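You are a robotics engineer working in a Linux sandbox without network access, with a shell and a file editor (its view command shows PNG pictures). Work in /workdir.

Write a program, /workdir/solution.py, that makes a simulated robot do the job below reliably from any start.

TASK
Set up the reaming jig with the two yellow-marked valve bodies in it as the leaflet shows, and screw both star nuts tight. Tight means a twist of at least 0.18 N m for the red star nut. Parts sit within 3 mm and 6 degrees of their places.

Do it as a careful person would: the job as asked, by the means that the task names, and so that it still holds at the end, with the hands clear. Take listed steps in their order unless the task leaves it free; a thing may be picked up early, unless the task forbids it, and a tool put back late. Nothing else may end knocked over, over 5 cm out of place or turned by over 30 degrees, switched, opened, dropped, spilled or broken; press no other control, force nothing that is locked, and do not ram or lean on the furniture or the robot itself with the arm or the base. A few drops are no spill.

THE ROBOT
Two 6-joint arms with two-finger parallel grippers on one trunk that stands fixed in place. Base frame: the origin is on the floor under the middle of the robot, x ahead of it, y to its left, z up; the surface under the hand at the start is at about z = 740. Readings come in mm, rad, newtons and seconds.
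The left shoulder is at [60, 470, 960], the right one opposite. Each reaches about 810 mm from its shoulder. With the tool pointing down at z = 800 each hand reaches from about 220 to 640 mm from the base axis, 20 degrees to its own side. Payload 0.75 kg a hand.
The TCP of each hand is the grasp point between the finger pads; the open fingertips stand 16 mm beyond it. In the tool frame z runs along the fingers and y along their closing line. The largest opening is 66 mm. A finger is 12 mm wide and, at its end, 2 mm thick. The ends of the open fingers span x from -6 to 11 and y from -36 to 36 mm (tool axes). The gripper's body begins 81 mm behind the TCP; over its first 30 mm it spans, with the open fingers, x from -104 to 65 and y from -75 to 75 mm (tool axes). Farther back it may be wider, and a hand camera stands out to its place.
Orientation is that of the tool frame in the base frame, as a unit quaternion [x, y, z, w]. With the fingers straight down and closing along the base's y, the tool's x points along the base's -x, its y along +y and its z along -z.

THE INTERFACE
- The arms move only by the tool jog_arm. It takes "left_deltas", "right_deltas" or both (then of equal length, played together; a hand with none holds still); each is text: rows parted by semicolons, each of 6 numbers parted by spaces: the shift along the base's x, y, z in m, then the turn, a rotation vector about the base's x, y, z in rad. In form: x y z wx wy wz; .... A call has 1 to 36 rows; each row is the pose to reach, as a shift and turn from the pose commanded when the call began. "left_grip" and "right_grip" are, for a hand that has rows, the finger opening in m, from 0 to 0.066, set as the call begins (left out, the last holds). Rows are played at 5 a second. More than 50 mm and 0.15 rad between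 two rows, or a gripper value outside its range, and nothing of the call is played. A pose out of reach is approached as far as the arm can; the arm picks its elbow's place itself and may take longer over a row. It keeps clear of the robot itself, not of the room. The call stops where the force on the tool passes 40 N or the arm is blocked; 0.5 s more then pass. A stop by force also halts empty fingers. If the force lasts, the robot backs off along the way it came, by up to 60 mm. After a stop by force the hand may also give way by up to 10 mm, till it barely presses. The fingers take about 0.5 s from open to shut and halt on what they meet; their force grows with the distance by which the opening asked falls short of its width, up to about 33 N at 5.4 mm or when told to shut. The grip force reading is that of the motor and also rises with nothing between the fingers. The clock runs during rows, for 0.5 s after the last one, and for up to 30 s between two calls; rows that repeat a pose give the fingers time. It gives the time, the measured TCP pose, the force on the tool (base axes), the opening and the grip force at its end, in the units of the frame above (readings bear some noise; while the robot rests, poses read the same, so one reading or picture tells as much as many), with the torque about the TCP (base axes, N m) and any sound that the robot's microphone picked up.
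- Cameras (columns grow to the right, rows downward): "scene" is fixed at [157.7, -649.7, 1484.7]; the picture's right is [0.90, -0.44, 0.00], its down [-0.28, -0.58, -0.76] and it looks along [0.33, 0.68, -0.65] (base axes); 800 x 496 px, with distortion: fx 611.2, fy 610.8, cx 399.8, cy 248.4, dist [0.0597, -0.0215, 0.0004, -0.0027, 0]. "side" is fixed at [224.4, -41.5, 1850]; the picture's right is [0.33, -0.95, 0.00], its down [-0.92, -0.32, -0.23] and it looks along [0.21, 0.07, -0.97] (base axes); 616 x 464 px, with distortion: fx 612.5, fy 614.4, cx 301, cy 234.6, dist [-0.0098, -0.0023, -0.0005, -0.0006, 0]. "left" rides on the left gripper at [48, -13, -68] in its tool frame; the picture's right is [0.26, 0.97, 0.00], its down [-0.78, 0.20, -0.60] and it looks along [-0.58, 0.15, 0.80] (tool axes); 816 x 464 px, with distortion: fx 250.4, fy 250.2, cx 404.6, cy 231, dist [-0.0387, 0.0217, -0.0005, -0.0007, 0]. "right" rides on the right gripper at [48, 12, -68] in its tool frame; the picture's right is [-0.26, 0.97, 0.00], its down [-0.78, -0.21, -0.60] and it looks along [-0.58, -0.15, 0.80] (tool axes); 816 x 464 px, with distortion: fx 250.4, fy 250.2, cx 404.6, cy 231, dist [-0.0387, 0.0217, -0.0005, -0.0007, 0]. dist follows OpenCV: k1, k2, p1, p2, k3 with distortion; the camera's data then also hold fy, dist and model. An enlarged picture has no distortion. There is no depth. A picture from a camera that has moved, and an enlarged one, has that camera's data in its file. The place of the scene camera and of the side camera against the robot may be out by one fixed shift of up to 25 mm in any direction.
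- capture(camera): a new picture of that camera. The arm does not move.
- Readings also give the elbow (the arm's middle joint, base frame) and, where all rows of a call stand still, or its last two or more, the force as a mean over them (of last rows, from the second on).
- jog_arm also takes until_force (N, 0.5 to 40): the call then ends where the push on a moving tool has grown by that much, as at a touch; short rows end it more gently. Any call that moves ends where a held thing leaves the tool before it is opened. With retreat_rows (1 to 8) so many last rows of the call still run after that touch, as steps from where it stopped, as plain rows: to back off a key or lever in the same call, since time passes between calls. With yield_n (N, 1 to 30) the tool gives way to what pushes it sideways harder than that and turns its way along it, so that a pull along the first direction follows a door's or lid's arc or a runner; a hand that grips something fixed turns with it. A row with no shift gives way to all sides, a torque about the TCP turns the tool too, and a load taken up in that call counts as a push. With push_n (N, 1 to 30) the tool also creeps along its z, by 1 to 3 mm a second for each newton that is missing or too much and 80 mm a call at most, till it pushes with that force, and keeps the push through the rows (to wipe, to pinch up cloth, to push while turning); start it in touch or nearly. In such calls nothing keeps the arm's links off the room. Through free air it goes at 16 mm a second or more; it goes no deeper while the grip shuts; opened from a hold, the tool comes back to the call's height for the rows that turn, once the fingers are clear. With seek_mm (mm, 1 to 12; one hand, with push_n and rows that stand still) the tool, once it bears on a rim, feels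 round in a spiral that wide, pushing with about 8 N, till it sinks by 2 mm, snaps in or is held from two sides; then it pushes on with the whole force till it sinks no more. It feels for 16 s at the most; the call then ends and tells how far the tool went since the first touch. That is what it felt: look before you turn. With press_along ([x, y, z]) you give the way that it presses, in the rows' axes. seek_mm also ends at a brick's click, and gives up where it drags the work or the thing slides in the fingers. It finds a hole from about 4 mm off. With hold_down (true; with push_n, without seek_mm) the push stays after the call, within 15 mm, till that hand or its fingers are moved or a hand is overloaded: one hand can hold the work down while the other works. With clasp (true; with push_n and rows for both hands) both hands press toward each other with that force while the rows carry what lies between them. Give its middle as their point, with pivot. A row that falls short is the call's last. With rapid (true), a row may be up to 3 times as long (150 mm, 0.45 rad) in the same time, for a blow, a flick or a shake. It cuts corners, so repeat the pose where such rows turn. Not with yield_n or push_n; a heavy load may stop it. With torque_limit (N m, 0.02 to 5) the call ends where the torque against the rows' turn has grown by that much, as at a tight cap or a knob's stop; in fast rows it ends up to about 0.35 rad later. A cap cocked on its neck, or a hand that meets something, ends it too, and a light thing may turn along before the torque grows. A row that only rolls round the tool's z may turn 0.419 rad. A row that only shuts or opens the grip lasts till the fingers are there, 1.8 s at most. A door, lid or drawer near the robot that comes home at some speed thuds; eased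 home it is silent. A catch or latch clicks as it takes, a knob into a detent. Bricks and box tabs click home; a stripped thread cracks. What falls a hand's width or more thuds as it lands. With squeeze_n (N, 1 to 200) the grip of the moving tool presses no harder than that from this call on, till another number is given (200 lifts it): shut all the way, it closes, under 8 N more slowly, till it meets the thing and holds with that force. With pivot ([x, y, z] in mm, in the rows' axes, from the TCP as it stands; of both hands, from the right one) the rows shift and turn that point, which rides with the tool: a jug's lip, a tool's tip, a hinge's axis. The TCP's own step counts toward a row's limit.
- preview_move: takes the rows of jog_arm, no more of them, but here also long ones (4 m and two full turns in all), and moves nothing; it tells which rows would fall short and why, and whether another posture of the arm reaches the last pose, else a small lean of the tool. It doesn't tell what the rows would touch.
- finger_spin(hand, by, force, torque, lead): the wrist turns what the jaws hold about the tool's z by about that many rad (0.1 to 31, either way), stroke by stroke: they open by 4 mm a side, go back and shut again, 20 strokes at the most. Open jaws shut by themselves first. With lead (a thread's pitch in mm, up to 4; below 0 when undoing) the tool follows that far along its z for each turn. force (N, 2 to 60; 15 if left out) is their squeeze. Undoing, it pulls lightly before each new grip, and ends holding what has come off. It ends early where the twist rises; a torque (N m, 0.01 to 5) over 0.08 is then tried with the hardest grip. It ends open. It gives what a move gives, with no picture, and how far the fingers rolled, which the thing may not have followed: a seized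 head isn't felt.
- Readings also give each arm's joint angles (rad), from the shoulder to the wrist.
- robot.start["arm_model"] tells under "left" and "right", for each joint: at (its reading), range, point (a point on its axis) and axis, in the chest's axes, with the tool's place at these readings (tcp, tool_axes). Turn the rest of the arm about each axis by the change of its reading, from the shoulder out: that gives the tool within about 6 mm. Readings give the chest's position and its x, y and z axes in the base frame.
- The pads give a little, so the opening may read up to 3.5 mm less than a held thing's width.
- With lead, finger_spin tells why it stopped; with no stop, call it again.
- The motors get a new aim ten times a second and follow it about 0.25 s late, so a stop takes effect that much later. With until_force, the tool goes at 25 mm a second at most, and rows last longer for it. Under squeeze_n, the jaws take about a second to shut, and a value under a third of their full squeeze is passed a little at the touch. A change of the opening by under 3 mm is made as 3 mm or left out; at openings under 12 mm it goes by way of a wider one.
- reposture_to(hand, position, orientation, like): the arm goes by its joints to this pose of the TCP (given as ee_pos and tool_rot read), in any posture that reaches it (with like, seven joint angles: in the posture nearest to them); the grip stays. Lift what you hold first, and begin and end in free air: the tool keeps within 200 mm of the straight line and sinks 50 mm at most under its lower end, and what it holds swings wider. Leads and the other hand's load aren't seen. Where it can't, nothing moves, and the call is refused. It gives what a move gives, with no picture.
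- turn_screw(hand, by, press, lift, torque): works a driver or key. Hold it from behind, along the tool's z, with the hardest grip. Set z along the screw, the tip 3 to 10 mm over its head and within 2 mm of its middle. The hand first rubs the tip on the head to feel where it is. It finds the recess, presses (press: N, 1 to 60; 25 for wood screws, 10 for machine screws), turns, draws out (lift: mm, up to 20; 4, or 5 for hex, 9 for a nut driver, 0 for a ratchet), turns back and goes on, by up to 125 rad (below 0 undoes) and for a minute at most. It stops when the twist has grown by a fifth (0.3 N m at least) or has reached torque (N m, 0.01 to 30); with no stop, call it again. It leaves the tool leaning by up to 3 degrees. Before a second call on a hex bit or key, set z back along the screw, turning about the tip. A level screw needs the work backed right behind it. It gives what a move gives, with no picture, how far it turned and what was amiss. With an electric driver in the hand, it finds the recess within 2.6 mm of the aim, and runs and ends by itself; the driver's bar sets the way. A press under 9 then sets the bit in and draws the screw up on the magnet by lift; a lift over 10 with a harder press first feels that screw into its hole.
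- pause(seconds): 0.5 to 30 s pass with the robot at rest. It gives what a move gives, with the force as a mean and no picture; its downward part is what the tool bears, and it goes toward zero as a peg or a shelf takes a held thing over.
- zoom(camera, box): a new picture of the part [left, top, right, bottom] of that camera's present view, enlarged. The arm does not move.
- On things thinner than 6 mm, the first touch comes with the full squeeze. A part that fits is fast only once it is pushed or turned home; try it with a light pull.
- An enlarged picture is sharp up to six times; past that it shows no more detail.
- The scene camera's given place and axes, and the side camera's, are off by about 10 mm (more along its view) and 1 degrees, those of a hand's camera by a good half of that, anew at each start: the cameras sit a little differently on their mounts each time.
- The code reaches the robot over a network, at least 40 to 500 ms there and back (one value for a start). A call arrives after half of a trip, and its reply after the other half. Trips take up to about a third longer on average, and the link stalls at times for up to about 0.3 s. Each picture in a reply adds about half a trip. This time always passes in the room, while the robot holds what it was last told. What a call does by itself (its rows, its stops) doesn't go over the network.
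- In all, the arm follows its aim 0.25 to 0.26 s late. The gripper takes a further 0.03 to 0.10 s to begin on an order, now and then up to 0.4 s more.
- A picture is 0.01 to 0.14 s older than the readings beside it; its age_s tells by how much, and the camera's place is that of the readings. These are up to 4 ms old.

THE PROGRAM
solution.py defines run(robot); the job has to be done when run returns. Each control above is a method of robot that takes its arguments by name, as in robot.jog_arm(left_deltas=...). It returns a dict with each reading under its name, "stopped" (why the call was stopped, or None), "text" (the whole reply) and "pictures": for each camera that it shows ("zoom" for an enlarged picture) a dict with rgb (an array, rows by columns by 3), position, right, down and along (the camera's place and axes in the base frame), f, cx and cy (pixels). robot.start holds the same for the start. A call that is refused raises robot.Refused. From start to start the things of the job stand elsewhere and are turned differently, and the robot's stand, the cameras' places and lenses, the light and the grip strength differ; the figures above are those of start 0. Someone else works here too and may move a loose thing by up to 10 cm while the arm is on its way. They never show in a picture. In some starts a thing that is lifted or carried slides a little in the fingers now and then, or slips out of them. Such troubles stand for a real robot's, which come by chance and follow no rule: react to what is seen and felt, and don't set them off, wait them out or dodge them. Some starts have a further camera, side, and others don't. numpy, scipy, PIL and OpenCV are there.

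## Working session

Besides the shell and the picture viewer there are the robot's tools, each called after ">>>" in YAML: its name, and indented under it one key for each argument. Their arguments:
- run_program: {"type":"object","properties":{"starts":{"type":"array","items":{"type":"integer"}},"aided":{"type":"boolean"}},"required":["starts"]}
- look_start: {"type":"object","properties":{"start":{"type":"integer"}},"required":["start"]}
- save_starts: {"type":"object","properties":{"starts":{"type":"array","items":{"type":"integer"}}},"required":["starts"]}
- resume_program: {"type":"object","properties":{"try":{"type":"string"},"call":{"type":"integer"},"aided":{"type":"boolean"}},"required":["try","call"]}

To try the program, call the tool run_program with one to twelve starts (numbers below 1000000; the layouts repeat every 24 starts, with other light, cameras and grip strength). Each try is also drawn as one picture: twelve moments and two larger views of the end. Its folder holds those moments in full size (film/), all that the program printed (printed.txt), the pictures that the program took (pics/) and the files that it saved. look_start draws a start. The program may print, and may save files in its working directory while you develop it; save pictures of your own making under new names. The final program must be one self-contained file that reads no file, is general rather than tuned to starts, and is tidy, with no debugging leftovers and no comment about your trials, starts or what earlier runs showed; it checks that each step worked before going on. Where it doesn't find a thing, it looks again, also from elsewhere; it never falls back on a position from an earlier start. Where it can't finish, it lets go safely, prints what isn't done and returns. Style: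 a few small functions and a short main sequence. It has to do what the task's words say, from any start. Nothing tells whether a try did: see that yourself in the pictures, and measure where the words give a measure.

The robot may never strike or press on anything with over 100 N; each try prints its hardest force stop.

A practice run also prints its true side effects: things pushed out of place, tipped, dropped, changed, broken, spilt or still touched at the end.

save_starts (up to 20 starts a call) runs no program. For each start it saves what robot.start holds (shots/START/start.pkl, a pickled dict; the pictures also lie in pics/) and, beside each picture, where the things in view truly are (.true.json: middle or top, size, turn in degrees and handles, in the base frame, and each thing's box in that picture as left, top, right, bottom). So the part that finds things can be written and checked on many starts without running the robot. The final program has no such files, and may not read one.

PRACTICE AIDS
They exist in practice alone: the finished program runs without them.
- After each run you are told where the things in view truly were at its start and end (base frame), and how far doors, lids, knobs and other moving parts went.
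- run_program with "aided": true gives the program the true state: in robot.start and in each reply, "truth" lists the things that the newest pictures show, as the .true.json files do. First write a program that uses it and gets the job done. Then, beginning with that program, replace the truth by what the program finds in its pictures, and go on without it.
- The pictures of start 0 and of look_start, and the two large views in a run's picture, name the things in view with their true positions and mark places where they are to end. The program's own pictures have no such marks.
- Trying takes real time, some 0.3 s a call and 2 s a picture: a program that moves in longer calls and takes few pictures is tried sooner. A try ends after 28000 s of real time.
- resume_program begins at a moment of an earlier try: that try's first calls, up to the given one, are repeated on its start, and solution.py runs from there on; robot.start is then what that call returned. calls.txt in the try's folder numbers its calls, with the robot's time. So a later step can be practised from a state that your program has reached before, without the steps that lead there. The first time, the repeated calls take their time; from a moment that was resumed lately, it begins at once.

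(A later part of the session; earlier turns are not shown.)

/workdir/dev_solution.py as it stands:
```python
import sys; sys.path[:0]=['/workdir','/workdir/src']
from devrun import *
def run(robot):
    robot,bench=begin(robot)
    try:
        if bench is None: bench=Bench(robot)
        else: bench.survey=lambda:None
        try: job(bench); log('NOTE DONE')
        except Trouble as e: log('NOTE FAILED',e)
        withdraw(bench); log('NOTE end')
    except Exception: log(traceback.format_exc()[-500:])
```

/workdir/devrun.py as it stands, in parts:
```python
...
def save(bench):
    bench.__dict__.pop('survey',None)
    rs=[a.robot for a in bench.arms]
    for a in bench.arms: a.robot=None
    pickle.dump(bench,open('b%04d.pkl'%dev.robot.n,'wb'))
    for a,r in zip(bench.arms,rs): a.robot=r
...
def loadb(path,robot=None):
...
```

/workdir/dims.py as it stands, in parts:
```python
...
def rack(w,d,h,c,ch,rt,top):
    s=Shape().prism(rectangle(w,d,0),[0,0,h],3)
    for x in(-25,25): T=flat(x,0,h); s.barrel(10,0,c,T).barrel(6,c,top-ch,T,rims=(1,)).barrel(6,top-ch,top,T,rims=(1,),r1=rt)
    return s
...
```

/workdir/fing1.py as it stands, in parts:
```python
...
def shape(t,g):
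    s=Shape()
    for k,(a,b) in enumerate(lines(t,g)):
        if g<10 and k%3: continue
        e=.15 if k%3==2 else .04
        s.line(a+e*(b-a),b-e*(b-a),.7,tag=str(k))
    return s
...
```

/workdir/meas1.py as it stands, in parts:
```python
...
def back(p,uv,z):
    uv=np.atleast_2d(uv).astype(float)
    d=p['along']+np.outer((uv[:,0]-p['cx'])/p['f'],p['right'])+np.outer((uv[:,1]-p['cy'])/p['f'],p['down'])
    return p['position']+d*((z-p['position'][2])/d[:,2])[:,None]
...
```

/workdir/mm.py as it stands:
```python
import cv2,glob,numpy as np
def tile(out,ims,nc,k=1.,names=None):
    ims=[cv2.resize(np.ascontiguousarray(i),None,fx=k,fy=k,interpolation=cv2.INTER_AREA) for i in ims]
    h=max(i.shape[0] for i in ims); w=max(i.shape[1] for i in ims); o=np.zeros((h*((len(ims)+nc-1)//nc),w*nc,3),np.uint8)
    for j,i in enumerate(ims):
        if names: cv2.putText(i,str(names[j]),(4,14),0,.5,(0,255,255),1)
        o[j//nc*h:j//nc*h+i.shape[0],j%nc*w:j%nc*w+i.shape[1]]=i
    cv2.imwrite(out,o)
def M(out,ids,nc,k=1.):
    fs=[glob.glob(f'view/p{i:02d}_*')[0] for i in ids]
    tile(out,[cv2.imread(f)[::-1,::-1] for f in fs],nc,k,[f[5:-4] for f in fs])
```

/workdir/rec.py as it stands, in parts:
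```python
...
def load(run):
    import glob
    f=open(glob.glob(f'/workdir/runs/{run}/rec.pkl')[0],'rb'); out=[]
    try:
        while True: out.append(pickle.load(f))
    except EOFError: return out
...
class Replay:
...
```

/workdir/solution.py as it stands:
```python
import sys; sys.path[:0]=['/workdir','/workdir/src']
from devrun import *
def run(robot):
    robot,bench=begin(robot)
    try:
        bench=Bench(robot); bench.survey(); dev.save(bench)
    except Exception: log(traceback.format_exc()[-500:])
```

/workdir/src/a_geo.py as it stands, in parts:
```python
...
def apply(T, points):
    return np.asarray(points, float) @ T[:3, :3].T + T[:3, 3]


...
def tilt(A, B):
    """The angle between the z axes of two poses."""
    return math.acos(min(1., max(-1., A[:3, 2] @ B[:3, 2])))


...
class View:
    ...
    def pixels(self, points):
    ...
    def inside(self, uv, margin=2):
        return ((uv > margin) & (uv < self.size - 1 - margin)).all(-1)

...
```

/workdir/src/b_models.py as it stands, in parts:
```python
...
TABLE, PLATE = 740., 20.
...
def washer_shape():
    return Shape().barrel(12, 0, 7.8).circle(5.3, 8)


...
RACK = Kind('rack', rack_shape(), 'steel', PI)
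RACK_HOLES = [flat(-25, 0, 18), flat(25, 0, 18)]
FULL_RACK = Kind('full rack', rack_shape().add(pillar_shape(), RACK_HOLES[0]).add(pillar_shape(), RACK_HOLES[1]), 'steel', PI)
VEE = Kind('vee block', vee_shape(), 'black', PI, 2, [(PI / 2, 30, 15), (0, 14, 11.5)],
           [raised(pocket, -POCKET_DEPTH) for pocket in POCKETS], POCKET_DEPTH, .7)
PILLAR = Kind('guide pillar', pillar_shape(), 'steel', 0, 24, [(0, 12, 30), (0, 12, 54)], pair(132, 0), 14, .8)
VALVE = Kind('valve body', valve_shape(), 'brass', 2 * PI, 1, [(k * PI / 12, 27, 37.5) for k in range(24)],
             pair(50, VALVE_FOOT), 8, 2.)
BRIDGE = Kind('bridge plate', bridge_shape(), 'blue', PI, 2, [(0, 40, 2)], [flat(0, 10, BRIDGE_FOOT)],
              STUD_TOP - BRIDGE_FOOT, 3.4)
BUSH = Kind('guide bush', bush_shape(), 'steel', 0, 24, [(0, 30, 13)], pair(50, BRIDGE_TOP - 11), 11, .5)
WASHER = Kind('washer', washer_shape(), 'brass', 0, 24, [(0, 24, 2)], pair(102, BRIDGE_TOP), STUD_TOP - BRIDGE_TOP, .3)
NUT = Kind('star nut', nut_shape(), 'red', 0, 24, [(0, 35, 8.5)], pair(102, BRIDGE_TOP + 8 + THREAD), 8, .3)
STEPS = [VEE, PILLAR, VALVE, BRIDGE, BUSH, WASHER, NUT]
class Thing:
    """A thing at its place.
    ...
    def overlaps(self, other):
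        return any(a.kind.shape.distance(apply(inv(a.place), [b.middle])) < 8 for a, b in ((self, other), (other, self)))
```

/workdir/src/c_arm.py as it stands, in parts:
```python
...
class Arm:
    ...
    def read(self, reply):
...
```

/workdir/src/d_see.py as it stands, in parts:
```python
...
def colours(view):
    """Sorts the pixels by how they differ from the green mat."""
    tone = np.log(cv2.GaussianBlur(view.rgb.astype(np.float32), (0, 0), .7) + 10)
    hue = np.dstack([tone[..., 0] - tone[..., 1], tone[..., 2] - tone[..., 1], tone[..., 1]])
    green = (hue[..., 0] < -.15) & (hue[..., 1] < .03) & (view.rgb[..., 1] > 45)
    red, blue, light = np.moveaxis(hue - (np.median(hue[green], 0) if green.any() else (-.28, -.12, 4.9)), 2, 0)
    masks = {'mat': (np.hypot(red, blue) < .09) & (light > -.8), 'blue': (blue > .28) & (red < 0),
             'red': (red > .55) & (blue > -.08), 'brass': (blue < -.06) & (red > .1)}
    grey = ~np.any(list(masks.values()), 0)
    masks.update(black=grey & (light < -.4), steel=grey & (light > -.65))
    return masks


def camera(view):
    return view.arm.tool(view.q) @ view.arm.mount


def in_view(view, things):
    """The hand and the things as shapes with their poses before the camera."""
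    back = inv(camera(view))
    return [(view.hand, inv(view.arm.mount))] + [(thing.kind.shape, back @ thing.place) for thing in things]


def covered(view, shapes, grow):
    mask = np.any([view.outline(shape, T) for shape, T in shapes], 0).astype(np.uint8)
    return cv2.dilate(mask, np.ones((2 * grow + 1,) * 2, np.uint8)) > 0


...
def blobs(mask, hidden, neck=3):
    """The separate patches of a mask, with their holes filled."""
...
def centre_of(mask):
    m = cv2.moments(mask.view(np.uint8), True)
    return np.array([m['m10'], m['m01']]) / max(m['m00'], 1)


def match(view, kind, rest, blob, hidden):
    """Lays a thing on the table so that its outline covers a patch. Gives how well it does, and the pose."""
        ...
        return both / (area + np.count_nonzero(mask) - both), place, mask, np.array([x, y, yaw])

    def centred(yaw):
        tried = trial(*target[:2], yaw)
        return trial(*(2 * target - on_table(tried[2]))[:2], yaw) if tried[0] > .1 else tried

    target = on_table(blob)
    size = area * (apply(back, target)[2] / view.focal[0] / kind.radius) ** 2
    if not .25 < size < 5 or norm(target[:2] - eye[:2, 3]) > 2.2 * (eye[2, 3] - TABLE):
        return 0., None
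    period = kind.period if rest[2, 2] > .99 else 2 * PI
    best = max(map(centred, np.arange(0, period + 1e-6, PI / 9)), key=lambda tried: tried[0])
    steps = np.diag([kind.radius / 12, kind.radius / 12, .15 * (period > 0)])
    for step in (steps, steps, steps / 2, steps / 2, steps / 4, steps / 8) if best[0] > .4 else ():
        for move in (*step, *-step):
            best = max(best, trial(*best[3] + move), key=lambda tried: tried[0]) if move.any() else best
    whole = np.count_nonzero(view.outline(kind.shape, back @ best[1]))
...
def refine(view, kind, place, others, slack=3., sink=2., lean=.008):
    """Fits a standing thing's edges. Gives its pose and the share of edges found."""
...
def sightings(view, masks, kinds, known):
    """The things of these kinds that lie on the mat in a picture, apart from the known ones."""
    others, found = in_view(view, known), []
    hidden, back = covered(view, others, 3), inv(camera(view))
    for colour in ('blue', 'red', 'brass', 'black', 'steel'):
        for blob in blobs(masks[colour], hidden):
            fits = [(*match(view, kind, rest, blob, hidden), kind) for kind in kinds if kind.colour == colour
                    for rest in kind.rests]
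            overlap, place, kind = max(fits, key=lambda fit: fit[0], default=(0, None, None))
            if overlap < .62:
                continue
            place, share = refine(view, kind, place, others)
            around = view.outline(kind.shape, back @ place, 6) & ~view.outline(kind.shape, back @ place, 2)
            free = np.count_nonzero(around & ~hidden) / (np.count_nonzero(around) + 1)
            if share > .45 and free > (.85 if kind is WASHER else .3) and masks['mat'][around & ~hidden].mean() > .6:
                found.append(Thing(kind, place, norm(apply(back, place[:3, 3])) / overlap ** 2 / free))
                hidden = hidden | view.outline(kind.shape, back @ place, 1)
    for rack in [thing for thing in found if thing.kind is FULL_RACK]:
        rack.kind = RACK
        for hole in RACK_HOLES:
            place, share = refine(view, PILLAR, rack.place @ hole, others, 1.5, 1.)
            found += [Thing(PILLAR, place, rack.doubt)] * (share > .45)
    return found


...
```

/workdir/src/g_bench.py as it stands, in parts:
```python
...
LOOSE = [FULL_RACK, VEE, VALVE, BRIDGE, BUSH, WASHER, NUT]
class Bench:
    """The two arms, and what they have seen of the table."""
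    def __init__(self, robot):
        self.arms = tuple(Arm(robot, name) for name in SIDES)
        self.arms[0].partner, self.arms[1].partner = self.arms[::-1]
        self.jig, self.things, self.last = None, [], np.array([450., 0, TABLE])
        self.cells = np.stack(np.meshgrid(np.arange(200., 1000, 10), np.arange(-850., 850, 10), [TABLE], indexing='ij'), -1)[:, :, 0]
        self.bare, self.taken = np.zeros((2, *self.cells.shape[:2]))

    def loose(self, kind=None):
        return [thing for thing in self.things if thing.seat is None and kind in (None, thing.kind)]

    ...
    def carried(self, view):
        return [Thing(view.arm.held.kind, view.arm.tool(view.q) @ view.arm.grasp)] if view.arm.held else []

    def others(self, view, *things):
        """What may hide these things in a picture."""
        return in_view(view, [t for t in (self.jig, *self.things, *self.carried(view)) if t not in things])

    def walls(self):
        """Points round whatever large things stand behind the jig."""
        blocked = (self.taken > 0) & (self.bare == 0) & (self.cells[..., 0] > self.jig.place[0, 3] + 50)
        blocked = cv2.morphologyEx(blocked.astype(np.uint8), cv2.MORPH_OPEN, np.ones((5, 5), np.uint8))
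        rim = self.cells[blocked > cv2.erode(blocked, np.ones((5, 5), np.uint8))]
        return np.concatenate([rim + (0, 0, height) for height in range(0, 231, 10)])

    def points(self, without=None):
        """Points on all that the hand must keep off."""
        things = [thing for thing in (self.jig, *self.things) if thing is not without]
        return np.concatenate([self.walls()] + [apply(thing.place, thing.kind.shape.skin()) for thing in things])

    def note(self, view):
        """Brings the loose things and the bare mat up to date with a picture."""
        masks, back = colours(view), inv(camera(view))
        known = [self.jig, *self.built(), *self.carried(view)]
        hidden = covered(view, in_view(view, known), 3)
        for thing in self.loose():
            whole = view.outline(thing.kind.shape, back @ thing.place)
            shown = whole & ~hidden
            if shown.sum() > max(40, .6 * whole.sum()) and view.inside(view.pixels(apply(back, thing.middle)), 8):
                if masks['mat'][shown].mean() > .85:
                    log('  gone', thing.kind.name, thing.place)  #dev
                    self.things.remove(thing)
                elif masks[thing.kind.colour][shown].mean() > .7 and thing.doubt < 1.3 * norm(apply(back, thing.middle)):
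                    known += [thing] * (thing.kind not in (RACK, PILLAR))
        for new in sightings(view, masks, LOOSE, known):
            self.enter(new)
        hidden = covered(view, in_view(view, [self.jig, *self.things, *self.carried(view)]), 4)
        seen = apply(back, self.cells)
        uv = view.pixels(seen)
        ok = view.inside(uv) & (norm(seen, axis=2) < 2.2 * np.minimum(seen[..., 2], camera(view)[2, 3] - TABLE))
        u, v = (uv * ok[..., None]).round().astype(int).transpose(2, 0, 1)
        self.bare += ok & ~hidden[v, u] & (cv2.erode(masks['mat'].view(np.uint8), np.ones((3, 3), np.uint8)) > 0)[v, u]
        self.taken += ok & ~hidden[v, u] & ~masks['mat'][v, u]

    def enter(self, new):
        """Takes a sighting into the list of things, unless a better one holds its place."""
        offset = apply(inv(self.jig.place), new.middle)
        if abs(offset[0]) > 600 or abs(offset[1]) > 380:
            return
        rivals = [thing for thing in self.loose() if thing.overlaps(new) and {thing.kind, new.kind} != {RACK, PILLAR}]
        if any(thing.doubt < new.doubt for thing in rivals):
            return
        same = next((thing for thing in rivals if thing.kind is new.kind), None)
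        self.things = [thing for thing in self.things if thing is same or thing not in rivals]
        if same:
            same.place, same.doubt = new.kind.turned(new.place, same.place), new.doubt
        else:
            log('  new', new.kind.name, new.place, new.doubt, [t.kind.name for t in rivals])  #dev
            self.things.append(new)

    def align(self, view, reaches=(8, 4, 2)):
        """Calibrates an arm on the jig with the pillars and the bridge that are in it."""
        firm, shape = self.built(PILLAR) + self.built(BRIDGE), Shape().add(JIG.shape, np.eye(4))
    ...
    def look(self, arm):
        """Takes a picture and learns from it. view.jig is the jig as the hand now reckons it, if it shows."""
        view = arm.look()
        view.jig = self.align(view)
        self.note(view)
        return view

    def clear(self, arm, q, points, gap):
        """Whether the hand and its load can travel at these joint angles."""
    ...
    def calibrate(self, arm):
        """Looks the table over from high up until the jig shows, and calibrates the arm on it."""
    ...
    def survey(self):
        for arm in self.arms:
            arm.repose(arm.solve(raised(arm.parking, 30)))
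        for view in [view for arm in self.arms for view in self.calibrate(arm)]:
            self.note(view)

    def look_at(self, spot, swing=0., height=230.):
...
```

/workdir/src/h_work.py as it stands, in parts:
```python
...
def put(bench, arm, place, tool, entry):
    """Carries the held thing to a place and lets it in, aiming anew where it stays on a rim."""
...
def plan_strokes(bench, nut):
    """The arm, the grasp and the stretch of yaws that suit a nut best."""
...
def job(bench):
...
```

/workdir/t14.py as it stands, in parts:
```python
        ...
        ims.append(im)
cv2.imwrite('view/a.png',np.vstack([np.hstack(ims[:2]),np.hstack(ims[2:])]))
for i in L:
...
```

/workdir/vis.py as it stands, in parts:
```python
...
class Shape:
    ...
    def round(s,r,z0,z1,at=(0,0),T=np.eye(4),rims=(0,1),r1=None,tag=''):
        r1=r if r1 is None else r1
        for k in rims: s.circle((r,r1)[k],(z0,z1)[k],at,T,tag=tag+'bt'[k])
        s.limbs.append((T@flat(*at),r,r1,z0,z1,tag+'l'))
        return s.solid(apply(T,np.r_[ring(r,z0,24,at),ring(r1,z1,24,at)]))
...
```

```bash
cd /workdir; cp dev_solution.py solution.py; cat > t16.py <<'EOF'
# replay surveys -> sv/N.pkl and compare with truth
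from devrun import *
from rec import Replay
import glob,time
L=pickle.load(open('layouts.pkl','rb')); os.makedirs('sv',exist_ok=True)
runs=[os.path.basename(d) for p in ('023*','024*','022*','015_start7') for d in sorted(glob.glob('runs/'+p))]
part=int(sys.argv[1]) if len(sys.argv)>1 else None
NAME={'vee':VEE,'bridge':BRIDGE,'valve':VALVE,'pillar':PILLAR,'bush':BUSH,'washer':WASHER,'nut':NUT}
for k,run in enumerate(runs):
    if part is not None and k%2!=part: continue
    i=int(run.split('start')[1])%24; dev.quiet=True
    b=Bench(Replay(run)); t=time.time(); b.survey()
    for a in b.arms: a.robot=None
    pickle.dump(b,open('sv/%d.pkl'%i,'wb'))
    M=L[i]['jig']@inv(b.jig.place); errs=[]; miss=[]
    for tr in L[i]['things']:
        kind=next(v for n,v in NAME.items() if n in tr['name'])
        e=min([norm(apply(M,t.middle)[:2]-tr['centre'][:2]) for t in b.loose(kind)],default=999)
        (errs if e<25 else miss).append(e if e<25 else tr['name'].split()[-2]+str(np.array(tr['centre'][:2]).astype(int)))
    print(i,run,'%.0fs'%(time.time()-t),[len(b.loose(k)) for k in STEPS+[RACK]],'maxerr %.0f'%max(errs),miss,flush=True)
EOF
(python t16.py 0 > /tmp/a0.txt 2>&1 & python t16.py 1 > /tmp/a1.txt 2>&1; wait); cat /tmp/a0.txt /tmp/a1.txt | sort -n
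```

```text
0 023_start48 19s [6, 2, 2, 1, 2, 2, 2, 1] maxerr 20 []
1 023_start49 18s [6, 2, 2, 1, 3, 1, 2, 1] maxerr 4 ['brass[ 268 -274]']
2 023_start50 20s [6, 2, 2, 1, 2, 2, 2, 1] maxerr 4 []
3 022_start3 18s [6, 2, 2, 1, 2, 2, 2, 1] maxerr 11 []
4 023_start52 21s [6, 2, 2, 1, 2, 2, 2, 1] maxerr 3 []
5 022_start5 20s [6, 2, 2, 1, 3, 1, 2, 1] maxerr 4 ['brass[ 312 -316]']
6 023_start54 18s [6, 2, 2, 1, 2, 2, 2, 1] maxerr 6 []
7 015_start7 21s [6, 2, 2, 1, 2, 2, 2, 1] maxerr 3 []
8 022_start8 20s [6, 2, 2, 1, 2, 2, 2, 1] maxerr 3 []
9 023_start57 20s [6, 2, 2, 1, 2, 2, 2, 1] maxerr 3 []
10 023_start58 19s [6, 2, 2, 1, 3, 1, 2, 1] maxerr 3 ['brass[ 285 -304]']
11 023_start59 18s [6, 2, 2, 1, 2, 2, 2, 1] maxerr 4 []
12 022_start12 19s [6, 2, 2, 1, 2, 2, 2, 1] maxerr 4 []
13 023_start61 19s [6, 2, 2, 1, 2, 2, 2, 1] maxerr 9 []
14 023_start62 21s [6, 2, 2, 1, 2, 2, 2, 1] maxerr 5 []
15 023_start63 19s [6, 2, 2, 1, 2, 2, 2, 1] maxerr 22 ['vee[612 -65]', 'vee[547 183]', 'vee[559 286]', 'vee[312 154]', 'vee[616 223]', 'vee[593  17]', 'bridge[ 367 -105]', 'valve[ 432 -464]', 'guide[ 458 -302]', 'brass[ 608 -243]', 'valve[ 614 -173]', 'guide[483 249]', 'guide[ 529 -264]', 'brass[ 345 -319]', 'star[ 596 -388]']
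16 023_start64 18s [6, 2, 2, 1, 2, 2, 2, 1] maxerr 4 []
17 024_start65 19s [6, 2, 2, 1, 2, 2, 2, 1] maxerr 3 []
18 024_start66 33s [6, 2, 2, 1, 2, 2, 2, 1] maxerr 20 []
19 024_start67 19s [6, 2, 2, 1, 2, 2, 2, 1] maxerr 3 []
20 024_start68 18s [6, 2, 2, 1, 3, 1, 2, 1] maxerr 3 ['brass[296 171]']
21 024_start69 19s [6, 3, 2, 1, 2, 2, 2, 1] maxerr 4 []
22 024_start70 17s [6, 2, 2, 1, 2, 2, 2, 1] maxerr 3 []
23 024_start71 18s [6, 2, 2, 1, 2, 2, 2, 1] maxerr 4 []
```

```bash
cd /workdir; cat > t17.py <<'EOF'
from devrun import *
from rec import Replay
from mm import tile
import g_bench
ims=[]
for run,P,kinds in (('023_start49',(268,-274),None),('023_start58',(285,-304),None),('024_start68',(296,171),None),('024_start69',None,PILLAR)):
    dev.quiet=True; b=Bench(Replay(run)); og=g_bench.sightings
    def sg(view,masks,kinds_,known):
        f=og(view,masks,kinds_,known)
        for t in f:
            if (P and norm(t.place[:2,3]-P)<45) or t.kind is kinds:
                print(run,t.kind.name,t.place[:3,3].round(),'%.0f'%t.doubt)
                if P:
                    u,v=view.pixels(apply(inv(camera(view)),t.middle)).astype(int)
                    im=view.rgb[:,:,::-1].copy(); m=np.zeros_like(im); m[masks['mat']]=(0,120,0); m[masks['steel']]=(200,200,200); m[masks['black']]=(40,40,40); m[masks['brass']]=(0,200,255)
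                    f2=lambda a:cv2.resize(cv2.getRectSubPix(a,(50,50),(float(u),float(v))),None,fx=4,fy=4,interpolation=0)
                    ims.append(np.hstack([f2(im),f2(m)])); cv2.putText(ims[-1],t.kind.name,(3,15),0,.6,(0,0,255),1)
        return f
    g_bench.sightings=sg; b.survey(); g_bench.sightings=og
tile('view/a.png',ims,3)
EOF
python t17.py
```

```text
023_start49 guide bush [ 247. -264.  740.] 760
023_start58 washer [ 317. -317.  739.] 1326
023_start58 guide bush [ 321. -320.  740.] 613
024_start68 guide bush [314. 163. 740.] 1994
024_start68 guide bush [314. 155. 740.] 539
024_start69 guide pillar [579. 249. 760.] 1386
024_start69 guide pillar [588. 298. 760.] 1386
024_start69 guide pillar [579. 249. 759.] 811
024_start69 guide pillar [588. 298. 758.] 811
024_start69 guide pillar [578. 249. 761.] 487
024_start69 guide pillar [587. 298. 761.] 487
024_start69 guide pillar [580. 250. 759.] 569
024_start69 guide pillar [589. 299. 759.] 569
024_start69 guide pillar [580. 250. 760.] 463
024_start69 guide pillar [589. 299. 760.] 463
024_start69 guide pillar [580. 250. 759.] 1515
024_start69 guide pillar [589. 299. 759.] 1515
024_start69 guide pillar [578. 246. 756.] 1345
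024_start69 guide pillar [587. 294. 756.] 1345
024_start69 guide pillar [547. 192. 757.] 1538
024_start69 guide pillar [576. 234. 758.] 1538
```

View /workdir/view/a.png

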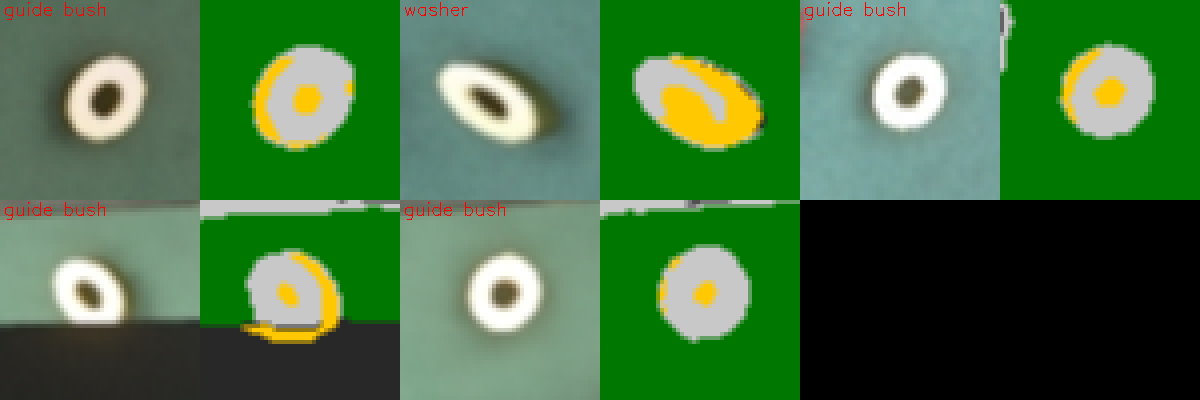

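```bash
cd /workdir; python - <<'EOF'
import re
def sub(f,a,b):
    s=open(f).read(); assert s.count(a)==1,(f,a,s.count(a)); open(f,'w').write(s.replace(a,b))
sub('src/d_see.py','''    for colour in ('blue', 'red', 'brass', 'black', 'steel'):
        for blob in blobs(masks[colour], hidden):
            fits = [(*match(view, kind, rest, blob, hidden), kind) for kind in kinds if kind.colour == colour
                    for rest in kind.rests]
''','''    for colour in ('blue', 'red', 'brass', 'black', 'metal'):
        for blob in blobs(masks[colour], hidden):
            fits = [(*match(view, kind, rest, blob, hidden), kind) for kind in kinds if kind.colour == colour
                    for rest in kind.rests]
''')
sub('src/d_see.py','''    for rack in [thing for thing in found if thing.kind is FULL_RACK]:
        rack.kind = RACK
        for hole in RACK_HOLES:
            place, share = refine(view, PILLAR, rack.place @ hole, others, 1.5, 1.)
            found += [Thing(PILLAR, place, rack.doubt)] * (share > .45)
    return found
''','''    return found
''')
sub('src/d_see.py','''    masks.update(black=grey & (light < -.4), steel=grey & (light > -.65))
    return masks
''','''    steel = grey & (light > -.65)
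    return dict(masks, black=grey & (light < -.4), steel=steel, metal=steel | masks['brass'])
''')
s=open('src/b_models.py').read().replace("'steel'","'metal'").replace("washer_shape(), 'brass'","washer_shape(), 'metal'"); open('src/b_models.py','w').write(s)
sub('src/g_bench.py','''        for new in sightings(view, masks, LOOSE, known):
            self.enter(new)
''','''        for new in sightings(view, masks, LOOSE, known):
            if new.kind is not FULL_RACK:
                self.enter(new)
            elif self.enter(Thing(RACK, new.place, new.doubt)):
                for hole in RACK_HOLES:
                    place, share = refine(view, PILLAR, new.place @ hole, in_view(view, known), 1.5, 1.)
                    if share > .45:
                        self.enter(Thing(PILLAR, place, new.doubt))
''')
sub('src/g_bench.py','''        if abs(offset[0]) > 600 or abs(offset[1]) > 380:
            return
        rivals = [thing for thing in self.loose() if thing.overlaps(new) and {thing.kind, new.kind} != {RACK, PILLAR}]
        if any(thing.doubt < new.doubt for thing in rivals):
            return
''','''        rivals = [thing for thing in self.loose() if thing.overlaps(new) and {thing.kind, new.kind} != {RACK, PILLAR}]
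        if abs(offset[0]) > 600 or abs(offset[1]) > 380 or any(thing.doubt < new.doubt for thing in rivals):
            return False
''')
sub('src/g_bench.py','''            self.things.append(new)

    def align''','''            self.things.append(new)
        return True

    def align''')
sub('src/g_bench.py','self.bare, self.taken = np.zeros((2,','self.bare, self.taken, self.pale = np.zeros((3,')
sub('src/g_bench.py','''        self.taken += ok & ~hidden[v, u] & ~masks['mat'][v, u]
''','''        self.taken += ok & ~hidden[v, u] & ~masks['mat'][v, u]
        self.pale += ok & ~hidden[v, u] & masks['steel'][v, u]
''')
sub('src/g_bench.py','''        """Points round whatever large things stand behind the jig."""''','''        """Points round whatever large things stand behind the jig; the white leaflet leans back."""''')
sub('src/g_bench.py','''        rim = self.cells[blocked > cv2.erode(blocked, np.ones((5, 5), np.uint8))]
        return np.concatenate([rim + (0, 0, height) for height in range(0, 231, 10)])
''','''        rim = blocked > cv2.erode(blocked, np.ones((5, 5), np.uint8))
        lean = .52 * (cv2.blur(self.pale * blocked, (7, 7)) > .4 * cv2.blur(self.taken * blocked, (7, 7)))[rim]
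        return np.concatenate([self.cells[rim] + np.outer(lean, (height, 0, 0)) + (0, 0, height) for height in range(0, 261, 10)])
''')
EOF
(python t16.py 0 > /tmp/a0.txt 2>&1 & python t16.py 1 > /tmp/a1.txt 2>&1; wait); cat /tmp/a0.txt /tmp/a1.txt | sort -n | cut -c1-100 | grep -v '\[6, 2, 2, 1, 2, 2, 2, 1\].*\[\]'
cat > t18.py <<'EOF'
from devrun import *
from mm import tile
ims=[]
for i in range(24):
    b=loadb('sv/%d.pkl'%i)
    im=np.zeros(b.bare.shape+(3,),np.uint8)+60; im[b.taken>0]=(200,200,200); im[b.bare>0]=(0,110,0); im=cv2.resize(im,None,fx=5,fy=5,interpolation=0)
    P=b.points(); W=b.walls()
    for Q,c,r in ((P[len(W):],(0,0,255),1),(W[W[:,2]==TABLE],(0,0,0),3),(W[W[:,2]==TABLE+100],(255,0,0),3)):
        u=((Q[:,:2]-(195,-855))/2).astype(int); ok=(u>=0).all(1)&(u<np.array(im.shape[:2])-3).all(1)
        for a,d in product(range(r),repeat=2): im[u[ok,0]+a,u[ok,1]+d]=c
    im=cv2.resize(im[::-1,::-1][:,60:-100],None,fx=.58,fy=.58,interpolation=cv2.INTER_AREA); cv2.putText(im,str(i),(3,215),0,.7,(0,255,255),2); ims.append(im)
cv2.imwrite('view/a.png',np.vstack([np.hstack(ims[j:j+4]) for j in range(0,24,4)]))
EOF
python t18.py
```

```text
1 023_start49 17s [6, 2, 2, 1, 3, 1, 2, 1] maxerr 4 ['brass[ 268 -274]']
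3 022_start3 20s [6, 2, 2, 1, 3, 1, 2, 1] maxerr 11 ['brass[ 342 -342]']
5 022_start5 20s [6, 2, 2, 1, 3, 2, 2, 1] maxerr 4 []
7 015_start7 19s [6, 2, 2, 1, 2, 2, 2, 1] maxerr 3 ['guide[ 700 -421]', 'brass[ 381 -419]']
9 023_start57 19s [6, 2, 2, 1, 3, 1, 2, 1] maxerr 3 ['brass[ 318 -227]']
10 023_start58 19s [6, 2, 2, 1, 3, 1, 2, 1] maxerr 3 ['brass[ 285 -304]']
11 023_start59 18s [6, 2, 2, 1, 3, 1, 2, 1] maxerr 3 ['brass[ 515 -455]']
15 023_start63 20s [6, 2, 2, 1, 2, 2, 2, 1] maxerr 22 ['vee[612 -65]', 'vee[547 183]', 'vee[559 286]
20 024_start68 19s [6, 2, 2, 1, 3, 1, 2, 1] maxerr 3 ['brass[296 171]']
22 024_start70 17s [6, 2, 2, 1, 2, 3, 2, 1] maxerr 3 []
```

```bash
cd /workdir; cat > t19.py <<'EOF'
from devrun import *
from rec import Replay
import g_bench,glob
L=pickle.load(open('layouts.pkl','rb')); part=int(sys.argv[1])
runs=[os.path.basename(d) for p in ('023*','024*','022*','015_start7') for d in sorted(glob.glob('runs/'+p))]
out=[]
for run in runs[part::2]:
    i=int(run.split('start')[1])%24
    if i==15: continue
    dev.quiet=True; b=Bench(Replay(run))
    def note(view):
        masks=colours(view); others=in_view(view,[b.jig]); hidden=covered(view,others,3); M=b.jig.place@inv(L[i]['jig']); back=inv(camera(view))
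        bl=list(blobs(masks['metal'],hidden))
        for tr in L[i]['things']:
            if 'bush' in tr['name'] or 'washer' in tr['name']:
                P=apply(back@M,tr['centre']); u=view.pixels(P)
                if P[2]<20 or not view.inside(u): continue
                for blob in bl:
                    if norm(centre_of(blob)-u)<9 and blob.sum()<3000:
                        row=['washer' in tr['name'],norm(P)]
                        for k in (WASHER,BUSH):
                            o,pl=match(view,k,k.rests[0],blob,hidden); row+=[o,refine(view,k,pl,others)[1] if pl is not None else 0]
                        dim=blob&(view.rgb.max(2)<215)
                        row+=[masks['brass'][blob].mean(),masks['brass'][dim].mean() if dim.any() else 0,i]; out.append(row)
    b.note=note; b.survey()
np.save('/tmp/wb%d.npy'%part,np.array(out,float))
EOF
(python t19.py 0 & python t19.py 1; wait); python - <<'EOF'
import numpy as np
A=np.r_[np.load('/tmp/wb0.npy'),np.load('/tmp/wb1.npy')]; A=A[np.maximum(A[:,2],A[:,4])>.62]
np.set_printoptions(precision=2,suppress=True,linewidth=150)
for w in (1,0):
    B=A[A[:,0]==w]; print('washer' if w else 'bush',len(B))
    for n,v in (('ow',B[:,2]),('sw',B[:,3]),('ob',B[:,4]),('sb',B[:,5]),('ow-ob',B[:,2]-B[:,4]),('sw-sb',B[:,3]-B[:,5]),('brass',B[:,6]),('dimbrass',B[:,7])): print(' ',n,np.percentile(v,[0,2,10,50,90,98,100]))
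EOF
```

```text
washer 251
  ow [0.   0.   0.   0.86 0.92 0.95 0.98]
  sw [0.   0.   0.   0.87 0.98 1.   1.  ]
  ob [0.   0.   0.6  0.69 0.79 0.85 0.92]
  sb [0.27 0.34 0.39 0.48 0.56 0.65 0.88]
  ow-ob [-0.91 -0.83 -0.71  0.15  0.31  0.91  0.95]
  sw-sb [-0.64 -0.49 -0.42  0.37  0.5   0.59  0.66]
  brass [0.09 0.17 0.26 0.89 0.93 0.95 0.95]
  dimbrass [0.18 0.32 0.47 0.86 0.92 0.94 0.95]
bush 262
  ow [0.   0.   0.   0.   0.83 0.89 0.93]
  sw [0.   0.   0.   0.   0.7  0.85 0.92]
  ob [0.   0.   0.63 0.79 0.93 0.97 0.98]
  sb [0.35 0.39 0.44 0.68 0.81 0.88 0.96]
  ow-ob [-0.98 -0.97 -0.93 -0.73  0.19  0.78  0.89]
  sw-sb [-0.96 -0.85 -0.79 -0.44  0.15  0.23  0.38]
  brass [0. 0. 0. 0. 0. 0. 0.]
  dimbrass [0. 0. 0. 0. 0. 0. 0.]
```

```bash
cd /workdir; cat > ed.py <<'EOF'
def sub(f,a,b):
    f='/workdir/src/'+f; s=open(f).read(); assert s.count(a)==1,(f,a,s.count(a)); open(f,'w').write(s.replace(a,b))
EOF
python - <<'EOF'
from ed import sub
s=open('src/b_models.py').read().replace("washer_shape(), 'metal'","washer_shape(), 'brass'").replace("'metal'","'steel'"); open('src/b_models.py','w').write(s)
sub('d_see.py','''            fits = [(*match(view, kind, rest, blob, hidden), kind) for kind in kinds if kind.colour == colour
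                    for rest in kind.rests]
''','''            # Glare turns brass white, but never all of it.
            sort = colour if colour != 'metal' else 'brass' if masks['brass'][blob].mean() > .04 else 'steel'
            fits = [(*match(view, kind, rest, blob, hidden), kind) for kind in kinds if kind.colour == sort
                    for rest in kind.rests]
''')
sub('d_see.py','.25 < size < 5 or','.25 < size < 8 or')
EOF
(python t16.py 0 > /tmp/a0.txt 2>&1 & python t16.py 1 > /tmp/a1.txt 2>&1; wait); cat /tmp/a0.txt /tmp/a1.txt | sort -n | cut -c1-100 | grep -v '\[6, 2, 2, 1, 2, 2, 2, 1\].*\[\]'; python t18.py
```

```text
15 023_start63 21s [6, 2, 2, 1, 2, 2, 2, 1] maxerr 22 ['vee[612 -65]', 'vee[547 183]', 'vee[559 286]
```

View /workdir/view/a.png

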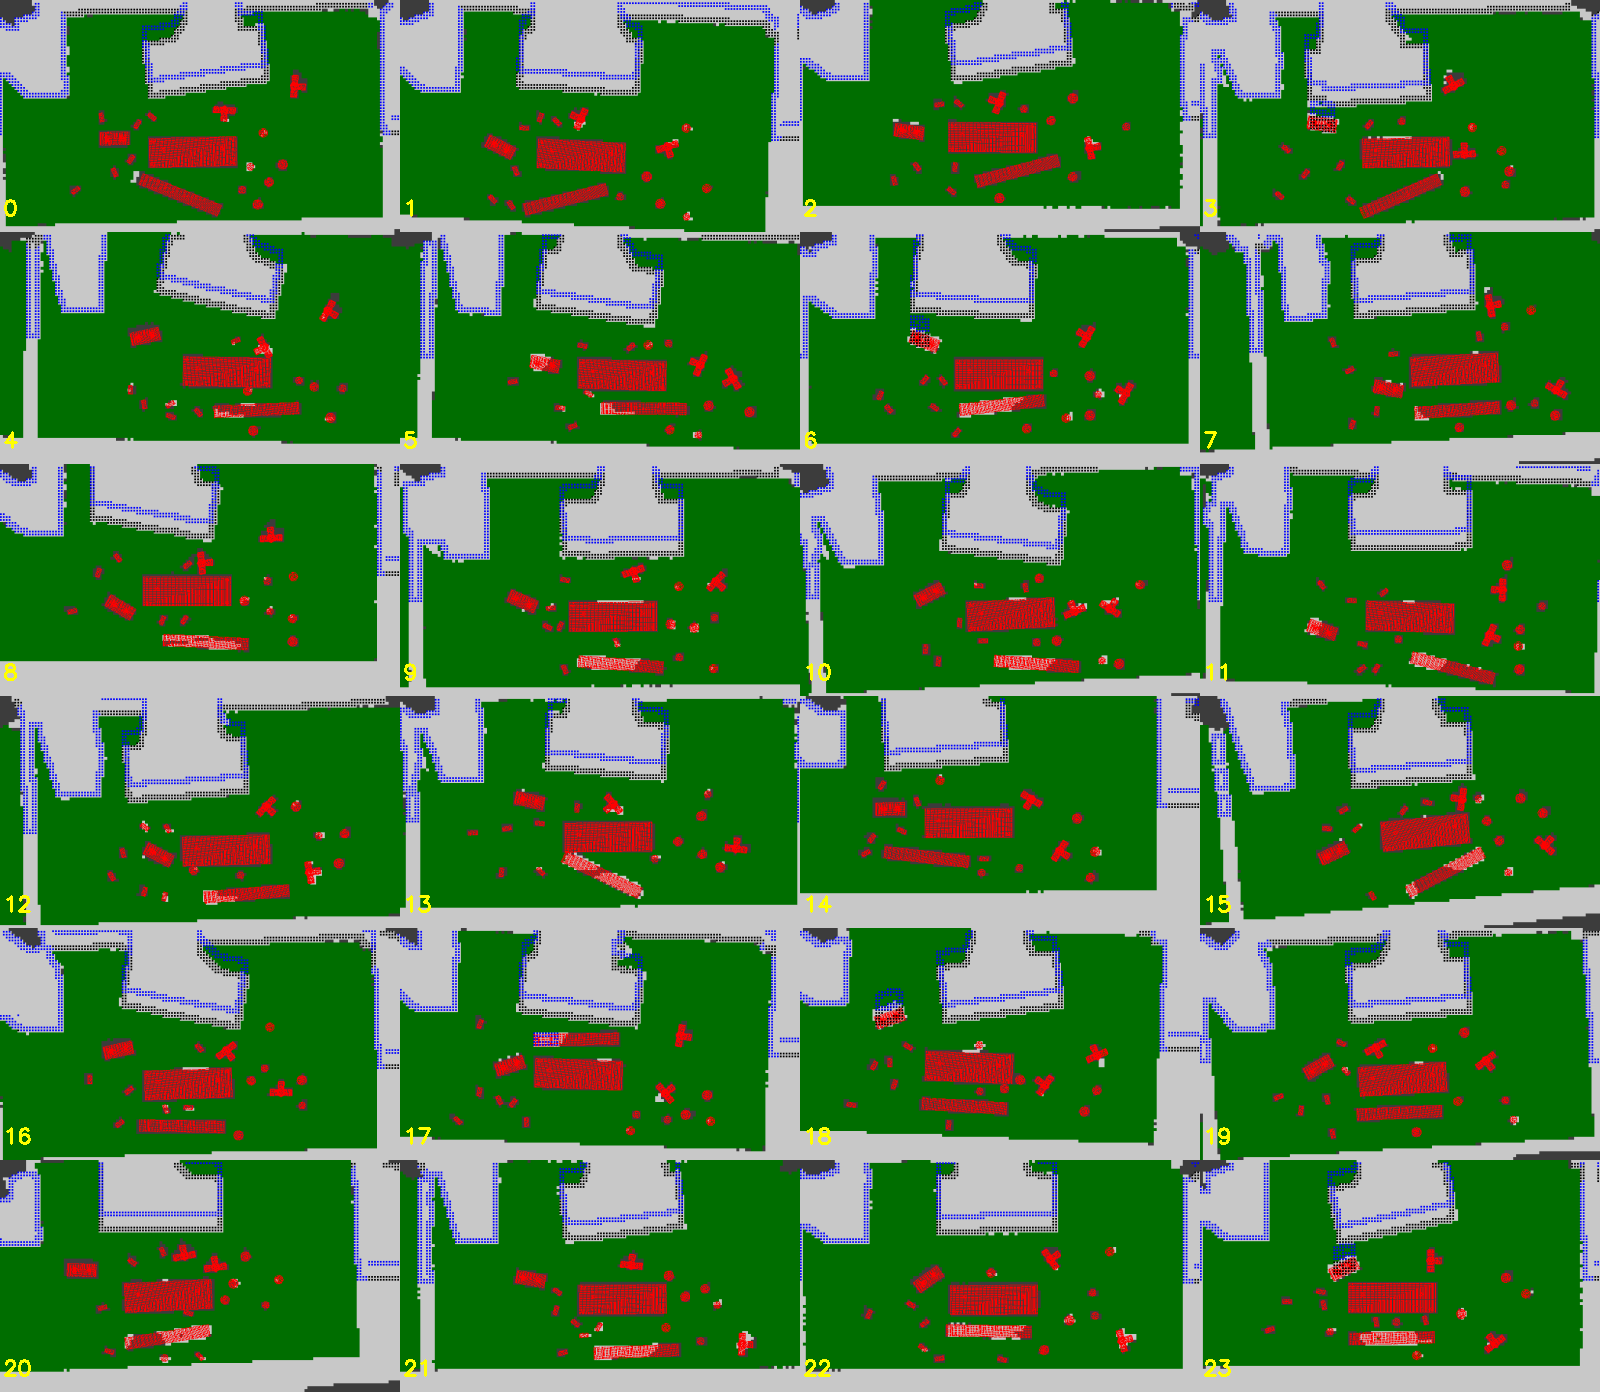

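```bash
cd /workdir; python - <<'EOF'
from ed import sub
sub('g_bench.py','''        """Brings the loose things and the bare mat up to date with a picture."""''','''        """Brings the loose things up to date with a picture."""''')
sub('g_bench.py','''        hidden = covered(view, in_view(view, [self.jig, *self.things, *self.carried(view)]), 4)
        seen = apply(back, self.cells)
''','''
    def chart(self, view):
        """Counts for each cell of the table how often it showed bare mat, something else, and something pale."""
        masks, hidden = colours(view), covered(view, self.others(view) + in_view(view, [])[1:], 4)
        seen = apply(inv(camera(view)), self.cells)
'''.replace(" + in_view(view, [])[1:]",""))
sub('g_bench.py','''        self.note(view)
        return view
''','''        self.note(view)
        self.chart(view)
        return view
''')
sub('g_bench.py','''        for view in [view for arm in self.arms for view in self.calibrate(arm)]:
            self.note(view)
''','''        views = [view for arm in self.arms for view in self.calibrate(arm)]
        for step, view in product((self.note, self.chart), views):
            step(view)
''')
EOF
(python t16.py 0 > /tmp/a0.txt 2>&1 & python t16.py 1 > /tmp/a1.txt 2>&1; wait); cat /tmp/a0.txt /tmp/a1.txt | sort -n | cut -c1-100 | grep -v '\[6, 2, 2, 1, 2, 2, 2, 1\].*\[\]'
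cat > t8.py <<'EOF'
# offline planning of whole job: t8.py layouts...
from devrun import *
import time,h_work
def plan(i):
    b=loadb('sv/%d.pkl'%i); out=[]; t0=time.time(); dev.quiet=True
    def do(bench,thing,target,way):
        tl=lambda T:int(np.degrees(tilt(T,DOWN)))
        if target.seat is None or way.cost>4: out.append('%s(%d,%d)%s%s c%.1f t%d/%d'%(thing.kind.name.split()[-1][:4],*thing.place[:2,3],'>(%d,%d)'%tuple(target.place[:2,3]) if target.seat is None else '',way.arm.name[0],way.cost,tl(way.take),tl(way.put)))
        thing.place=way.put@inv(way.take)@thing.place; thing.seat=target.seat
    h_work.carry=do; b.survey=lambda:None; b.search=lambda *a:None; dev.save=lambda b:None
    def screw(b,nut,tight):
        if tight: arm,g,lo,hi=plan_strokes(b,nut); out.append('%s%d/%d'%(arm.name[0],np.degrees(tilt(g,DOWN)),np.degrees(hi-lo)))
    h_work.screw=screw; h_work.insist=lambda n,f,*a:f(*a)
    try: job(b)
    except Trouble as e: out.append('FAIL %s'%e)
    print(i,'%.0fs'%(time.time()-t0),'; '.join(out),flush=True)
if __name__=='__main__':
    from multiprocessing import Pool
    with Pool(2,maxtasksperchild=1) as p: p.map(plan,[int(a) for a in sys.argv[1:]] or range(24),1)
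EOF
export OMP_NUM_THREADS=1 OPENBLAS_NUM_THREADS=1; timeout 420 python t8.py | sort -n
```

```text
15 023_start63 19s [6, 2, 2, 1, 2, 2, 2, 1] maxerr 22 ['vee[612 -65]', 'vee[547 183]', 'vee[559 286]
Still running in the background as job /tmp/bash_jobs.1000/95767981c114 (pid 5121).
```

```bash
cat /tmp/bash_jobs.1000/95767981c114/stdout /tmp/bash_jobs.1000/95767981c114/stderr
```

```text
15 023_start63 19s [6, 2, 2, 1, 2, 2, 2, 1] maxerr 22 ['vee[612 -65]', 'vee[547 183]', 'vee[559 286]
0 31s body(615,-49)r c4.5 t45/45; bush(366,-202)>(360,-30)r c0.0 t0/0; bush(537,-183)>(360,-30)r c0.1 t7/7; l0/220; r7/149
1 31s bush(553,-262)>(270,10)r c0.1 t7/7; bush(345,-332)>(270,10)r c0.1 t0/0; wash(247,-262)>(270,10)r c0.2 t7/7; r22/109; l0/219
2 47s bloc(419,190)>(330,-30)l c0.4 t7/7; bloc(420,322)l c5.5 t45/45; bloc(330,-30)r c5.3 t45/45; body(640,37)>(460,470)l c8.4 t44/45; pill(545,373)l c31.7 t79/80; body(484,-273)r c5.7 t44/45; bush(385,-215)>(330,-30)r c0.0 t0/0; bush(579,-140)>(330,-30)r c0.7 t15/15; wash(557,-400)>(330,-30)r c0.0 t0/0; FAIL no way to bring a washer to its seat
3 49s bloc(423,242)l c7.7 t44/45; bloc(321,450)l c5.3 t44/45; wash(576,29)>(350,160)l c10.2 t44/45; pill(563,279)>(476,146)l c0.1 t1/0; pill(476,146)r c5.8 t45/45; body(698,-148)>(300,-270)r c2.5 t37/37; r0/220; l0/220
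4 39s bloc(451,275)l c7.5 t45/45; bloc(373,41)r c6.3 t44/45; bloc(359,136)>(310,0)l c0.1 t0/0; bloc(400,137)>(310,0)l c0.1 t0/0; bloc(400,228)>(310,0)l c0.1 t0/0; pill(641,200)>(525,74)l c0.8 t22/22; pill(525,74)r c5.4 t45/45; l22/109; r0/220
5 13s bloc(324,129)>(310,0)l c0.1 t7/7; bloc(388,172)l c5.9 t44/45; bloc(309,0)r c5.0 t45/45; bloc(478,336)>(310,0)l c0.1 t8/7; bloc(437,75)>(320,-140)r c12.8 t36/37; FAIL no way to bring a vee block to its seat
6 53s bloc(431,448)l c6.8 t44/45; bloc(390,261)l c5.4 t44/45; pill(627,318)l c5.7 t53/54; body(437,-398)r c4.6 t44/45; bush(353,-192)>(320,20)r c0.2 t7/7; wash(507,-149)>(320,20)r c0.4 t15/15; wash(434,-303)>(320,20)r c0.3 t7/7; nut(362,-274)>(320,20)r c0.4 t8/7; nut(498,-274)>(320,20)r c0.2 t7/7; r29/119; l0/219
7 32s bloc(518,208)>(340,50)l c0.1 t0/0; bloc(378,115)>(340,50)l c0.0 t0/0; bloc(614,266)>(340,50)l c1.0 t16/15; bloc(340,50)r c5.3 t8/7; bloc(636,-237)>(320,-110)r c1.4 t8/7; bloc(573,59)>(320,-110)l c5.4 t45/45; bloc(330,200)>(340,50)l c0.0 t0/0; r29/119; r0/220
8 55s bloc(487,475)l c6.0 t45/45; bloc(455,165)l c6.7 t8/8; bloc(671,318)l c4.3 t30/30; bloc(647,78)>(380,230)l c11.8 t37/37; body(652,29)>(390,240)l c8.5 t44/45; pill(512,332)l c5.0 t55/55; body(739,-209)>(380,-200)r c12.6 t55/54; body(379,-200)l c4.3 t45/45; bush(461,-283)>(450,-30)r c0.6 t16/15; bush(606,-286)>(450,-30)r c0.5 t15/15; wash(486,-205)>(450,-20)r c0.7 t15/15; wash(591,-196)>(450,-20)r c1.0 t15/15; nut(523,-117)>(450,-30)r c0.7 t16/15; l37/59; l0/219
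9 34s bloc(498,205)l c5.9 t37/37; bloc(435,173)l c5.4 t7/7; pill(509,279)>(478,122)l c0.0 t0/0; pill(478,122)r c5.7 t45/45; l0/220; r0/220
10 37s bloc(385,93)r c6.3 t45/45; bloc(314,248)l c5.4 t44/45; bloc(568,-52)>(380,-20)r c2.3 t16/15; bloc(574,109)>(300,130)l c2.8 t23/22; pill(556,256)>(479,129)l c0.0 t0/0; pill(479,129)r c5.3 t45/45; l0/220; r0/220
11 33s bloc(373,164)r c7.5 t44/45; bloc(523,201)l c5.4 t44/45; bloc(552,90)l c5.3 t7/7; pill(412,281)>(482,132)l c0.1 t0/0; pill(482,132)r c5.8 t45/45; l0/220; r0/220
12 37s bloc(543,226)>(370,0)l c0.1 t8/7; bloc(537,147)>(370,0)l c0.7 t8/7; bloc(453,300)>(370,0)l c0.2 t8/7; bloc(320,227)>(370,0)l c0.4 t7/7; bloc(372,340)>(370,0)l c0.4 t0/0; bloc(303,157)>(370,0)l c0.2 t7/7; pill(435,155)r c5.6 t54/54; l7/169; r0/220
13 9s bloc(555,242)>(300,20)l c0.2 t8/7; bloc(390,240)l c5.4 t44/45; bloc(299,19)r c5.0 t45/45; bloc(538,356)>(300,20)l c0.1 t0/0; bloc(522,472)>(300,20)l c0.0 t0/0; FAIL no way to bring a vee block to its seat
14 55s bloc(687,442)>(370,30)l c4.1 t15/15; body(639,-72)>(480,-80)r c3.1 t37/37; body(460,-170)>(480,-80)r c0.3 t7/7; bush(368,-276)>(370,30)r c0.6 t16/15; bush(703,242)l c5.0 t29/30; nut(572,-230)>(370,30)r c0.4 t15/15; nut(457,-292)>(370,30)r c0.6 t7/7; l0/219; l29/80
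15 38s bloc(538,287)>(370,80)l c0.1 t0/0; bloc(537,183)>(400,20)l c0.5 t8/7; bloc(370,79)r c6.2 t45/45; bloc(601,230)l c6.3 t45/45; bloc(306,130)>(400,30)l c0.2 t7/7; bloc(600,22)>(330,-150)r c12.3 t44/45; bloc(628,-58)>(330,-150)r c3.8 t36/37; pill(463,242)>(520,79)l c0.3 t15/15; pill(520,79)r c5.5 t44/45; l29/119; r0/220
16 46s body(427,-244)>(360,-150)r c0.1 t0/0; body(572,-55)>(360,-150)r c2.1 t29/29; bush(467,-141)>(370,0)r c0.4 t15/15; bush(653,-205)>(370,0)r c1.5 t22/22; wash(510,-187)>(250,20)r c0.4 t16/15; wash(383,-317)>(250,20)r c0.5 t0/0; nut(470,-315)>(370,0)r c0.5 t16/15; l22/109; l0/219
17 35s body(623,-241)>(350,30)r c0.3 t16/15; body(424,-189)>(350,30)r c0.1 t7/7; nut(350,-259)>(300,0)r c0.1 t0/0; nut(418,-334)>(300,0)r c0.0 t0/0; r22/109; l0/219
18 55s wash(591,106)>(320,150)l c2.8 t15/15; body(554,-299)>(340,-70)r c0.1 t0/0; body(452,-120)>(340,-70)r c0.1 t0/0; bush(434,-298)>(330,-50)r c0.0 t0/0; nut(362,-255)>(330,-50)r c0.0 t0/0; nut(471,-34)>(330,-50)r c0.8 t15/15; l22/109; l0/219
19 39s bloc(365,377)l c8.0 t44/45; bloc(403,286)l c5.3 t44/45; pill(527,294)>(475,157)l c0.0 t0/0; pill(475,157)r c5.8 t45/45; wash(334,-356)>(290,40)r c0.4 t7/7; wash(400,-327)>(290,40)r c0.3 t0/0; r0/220; l0/220
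```

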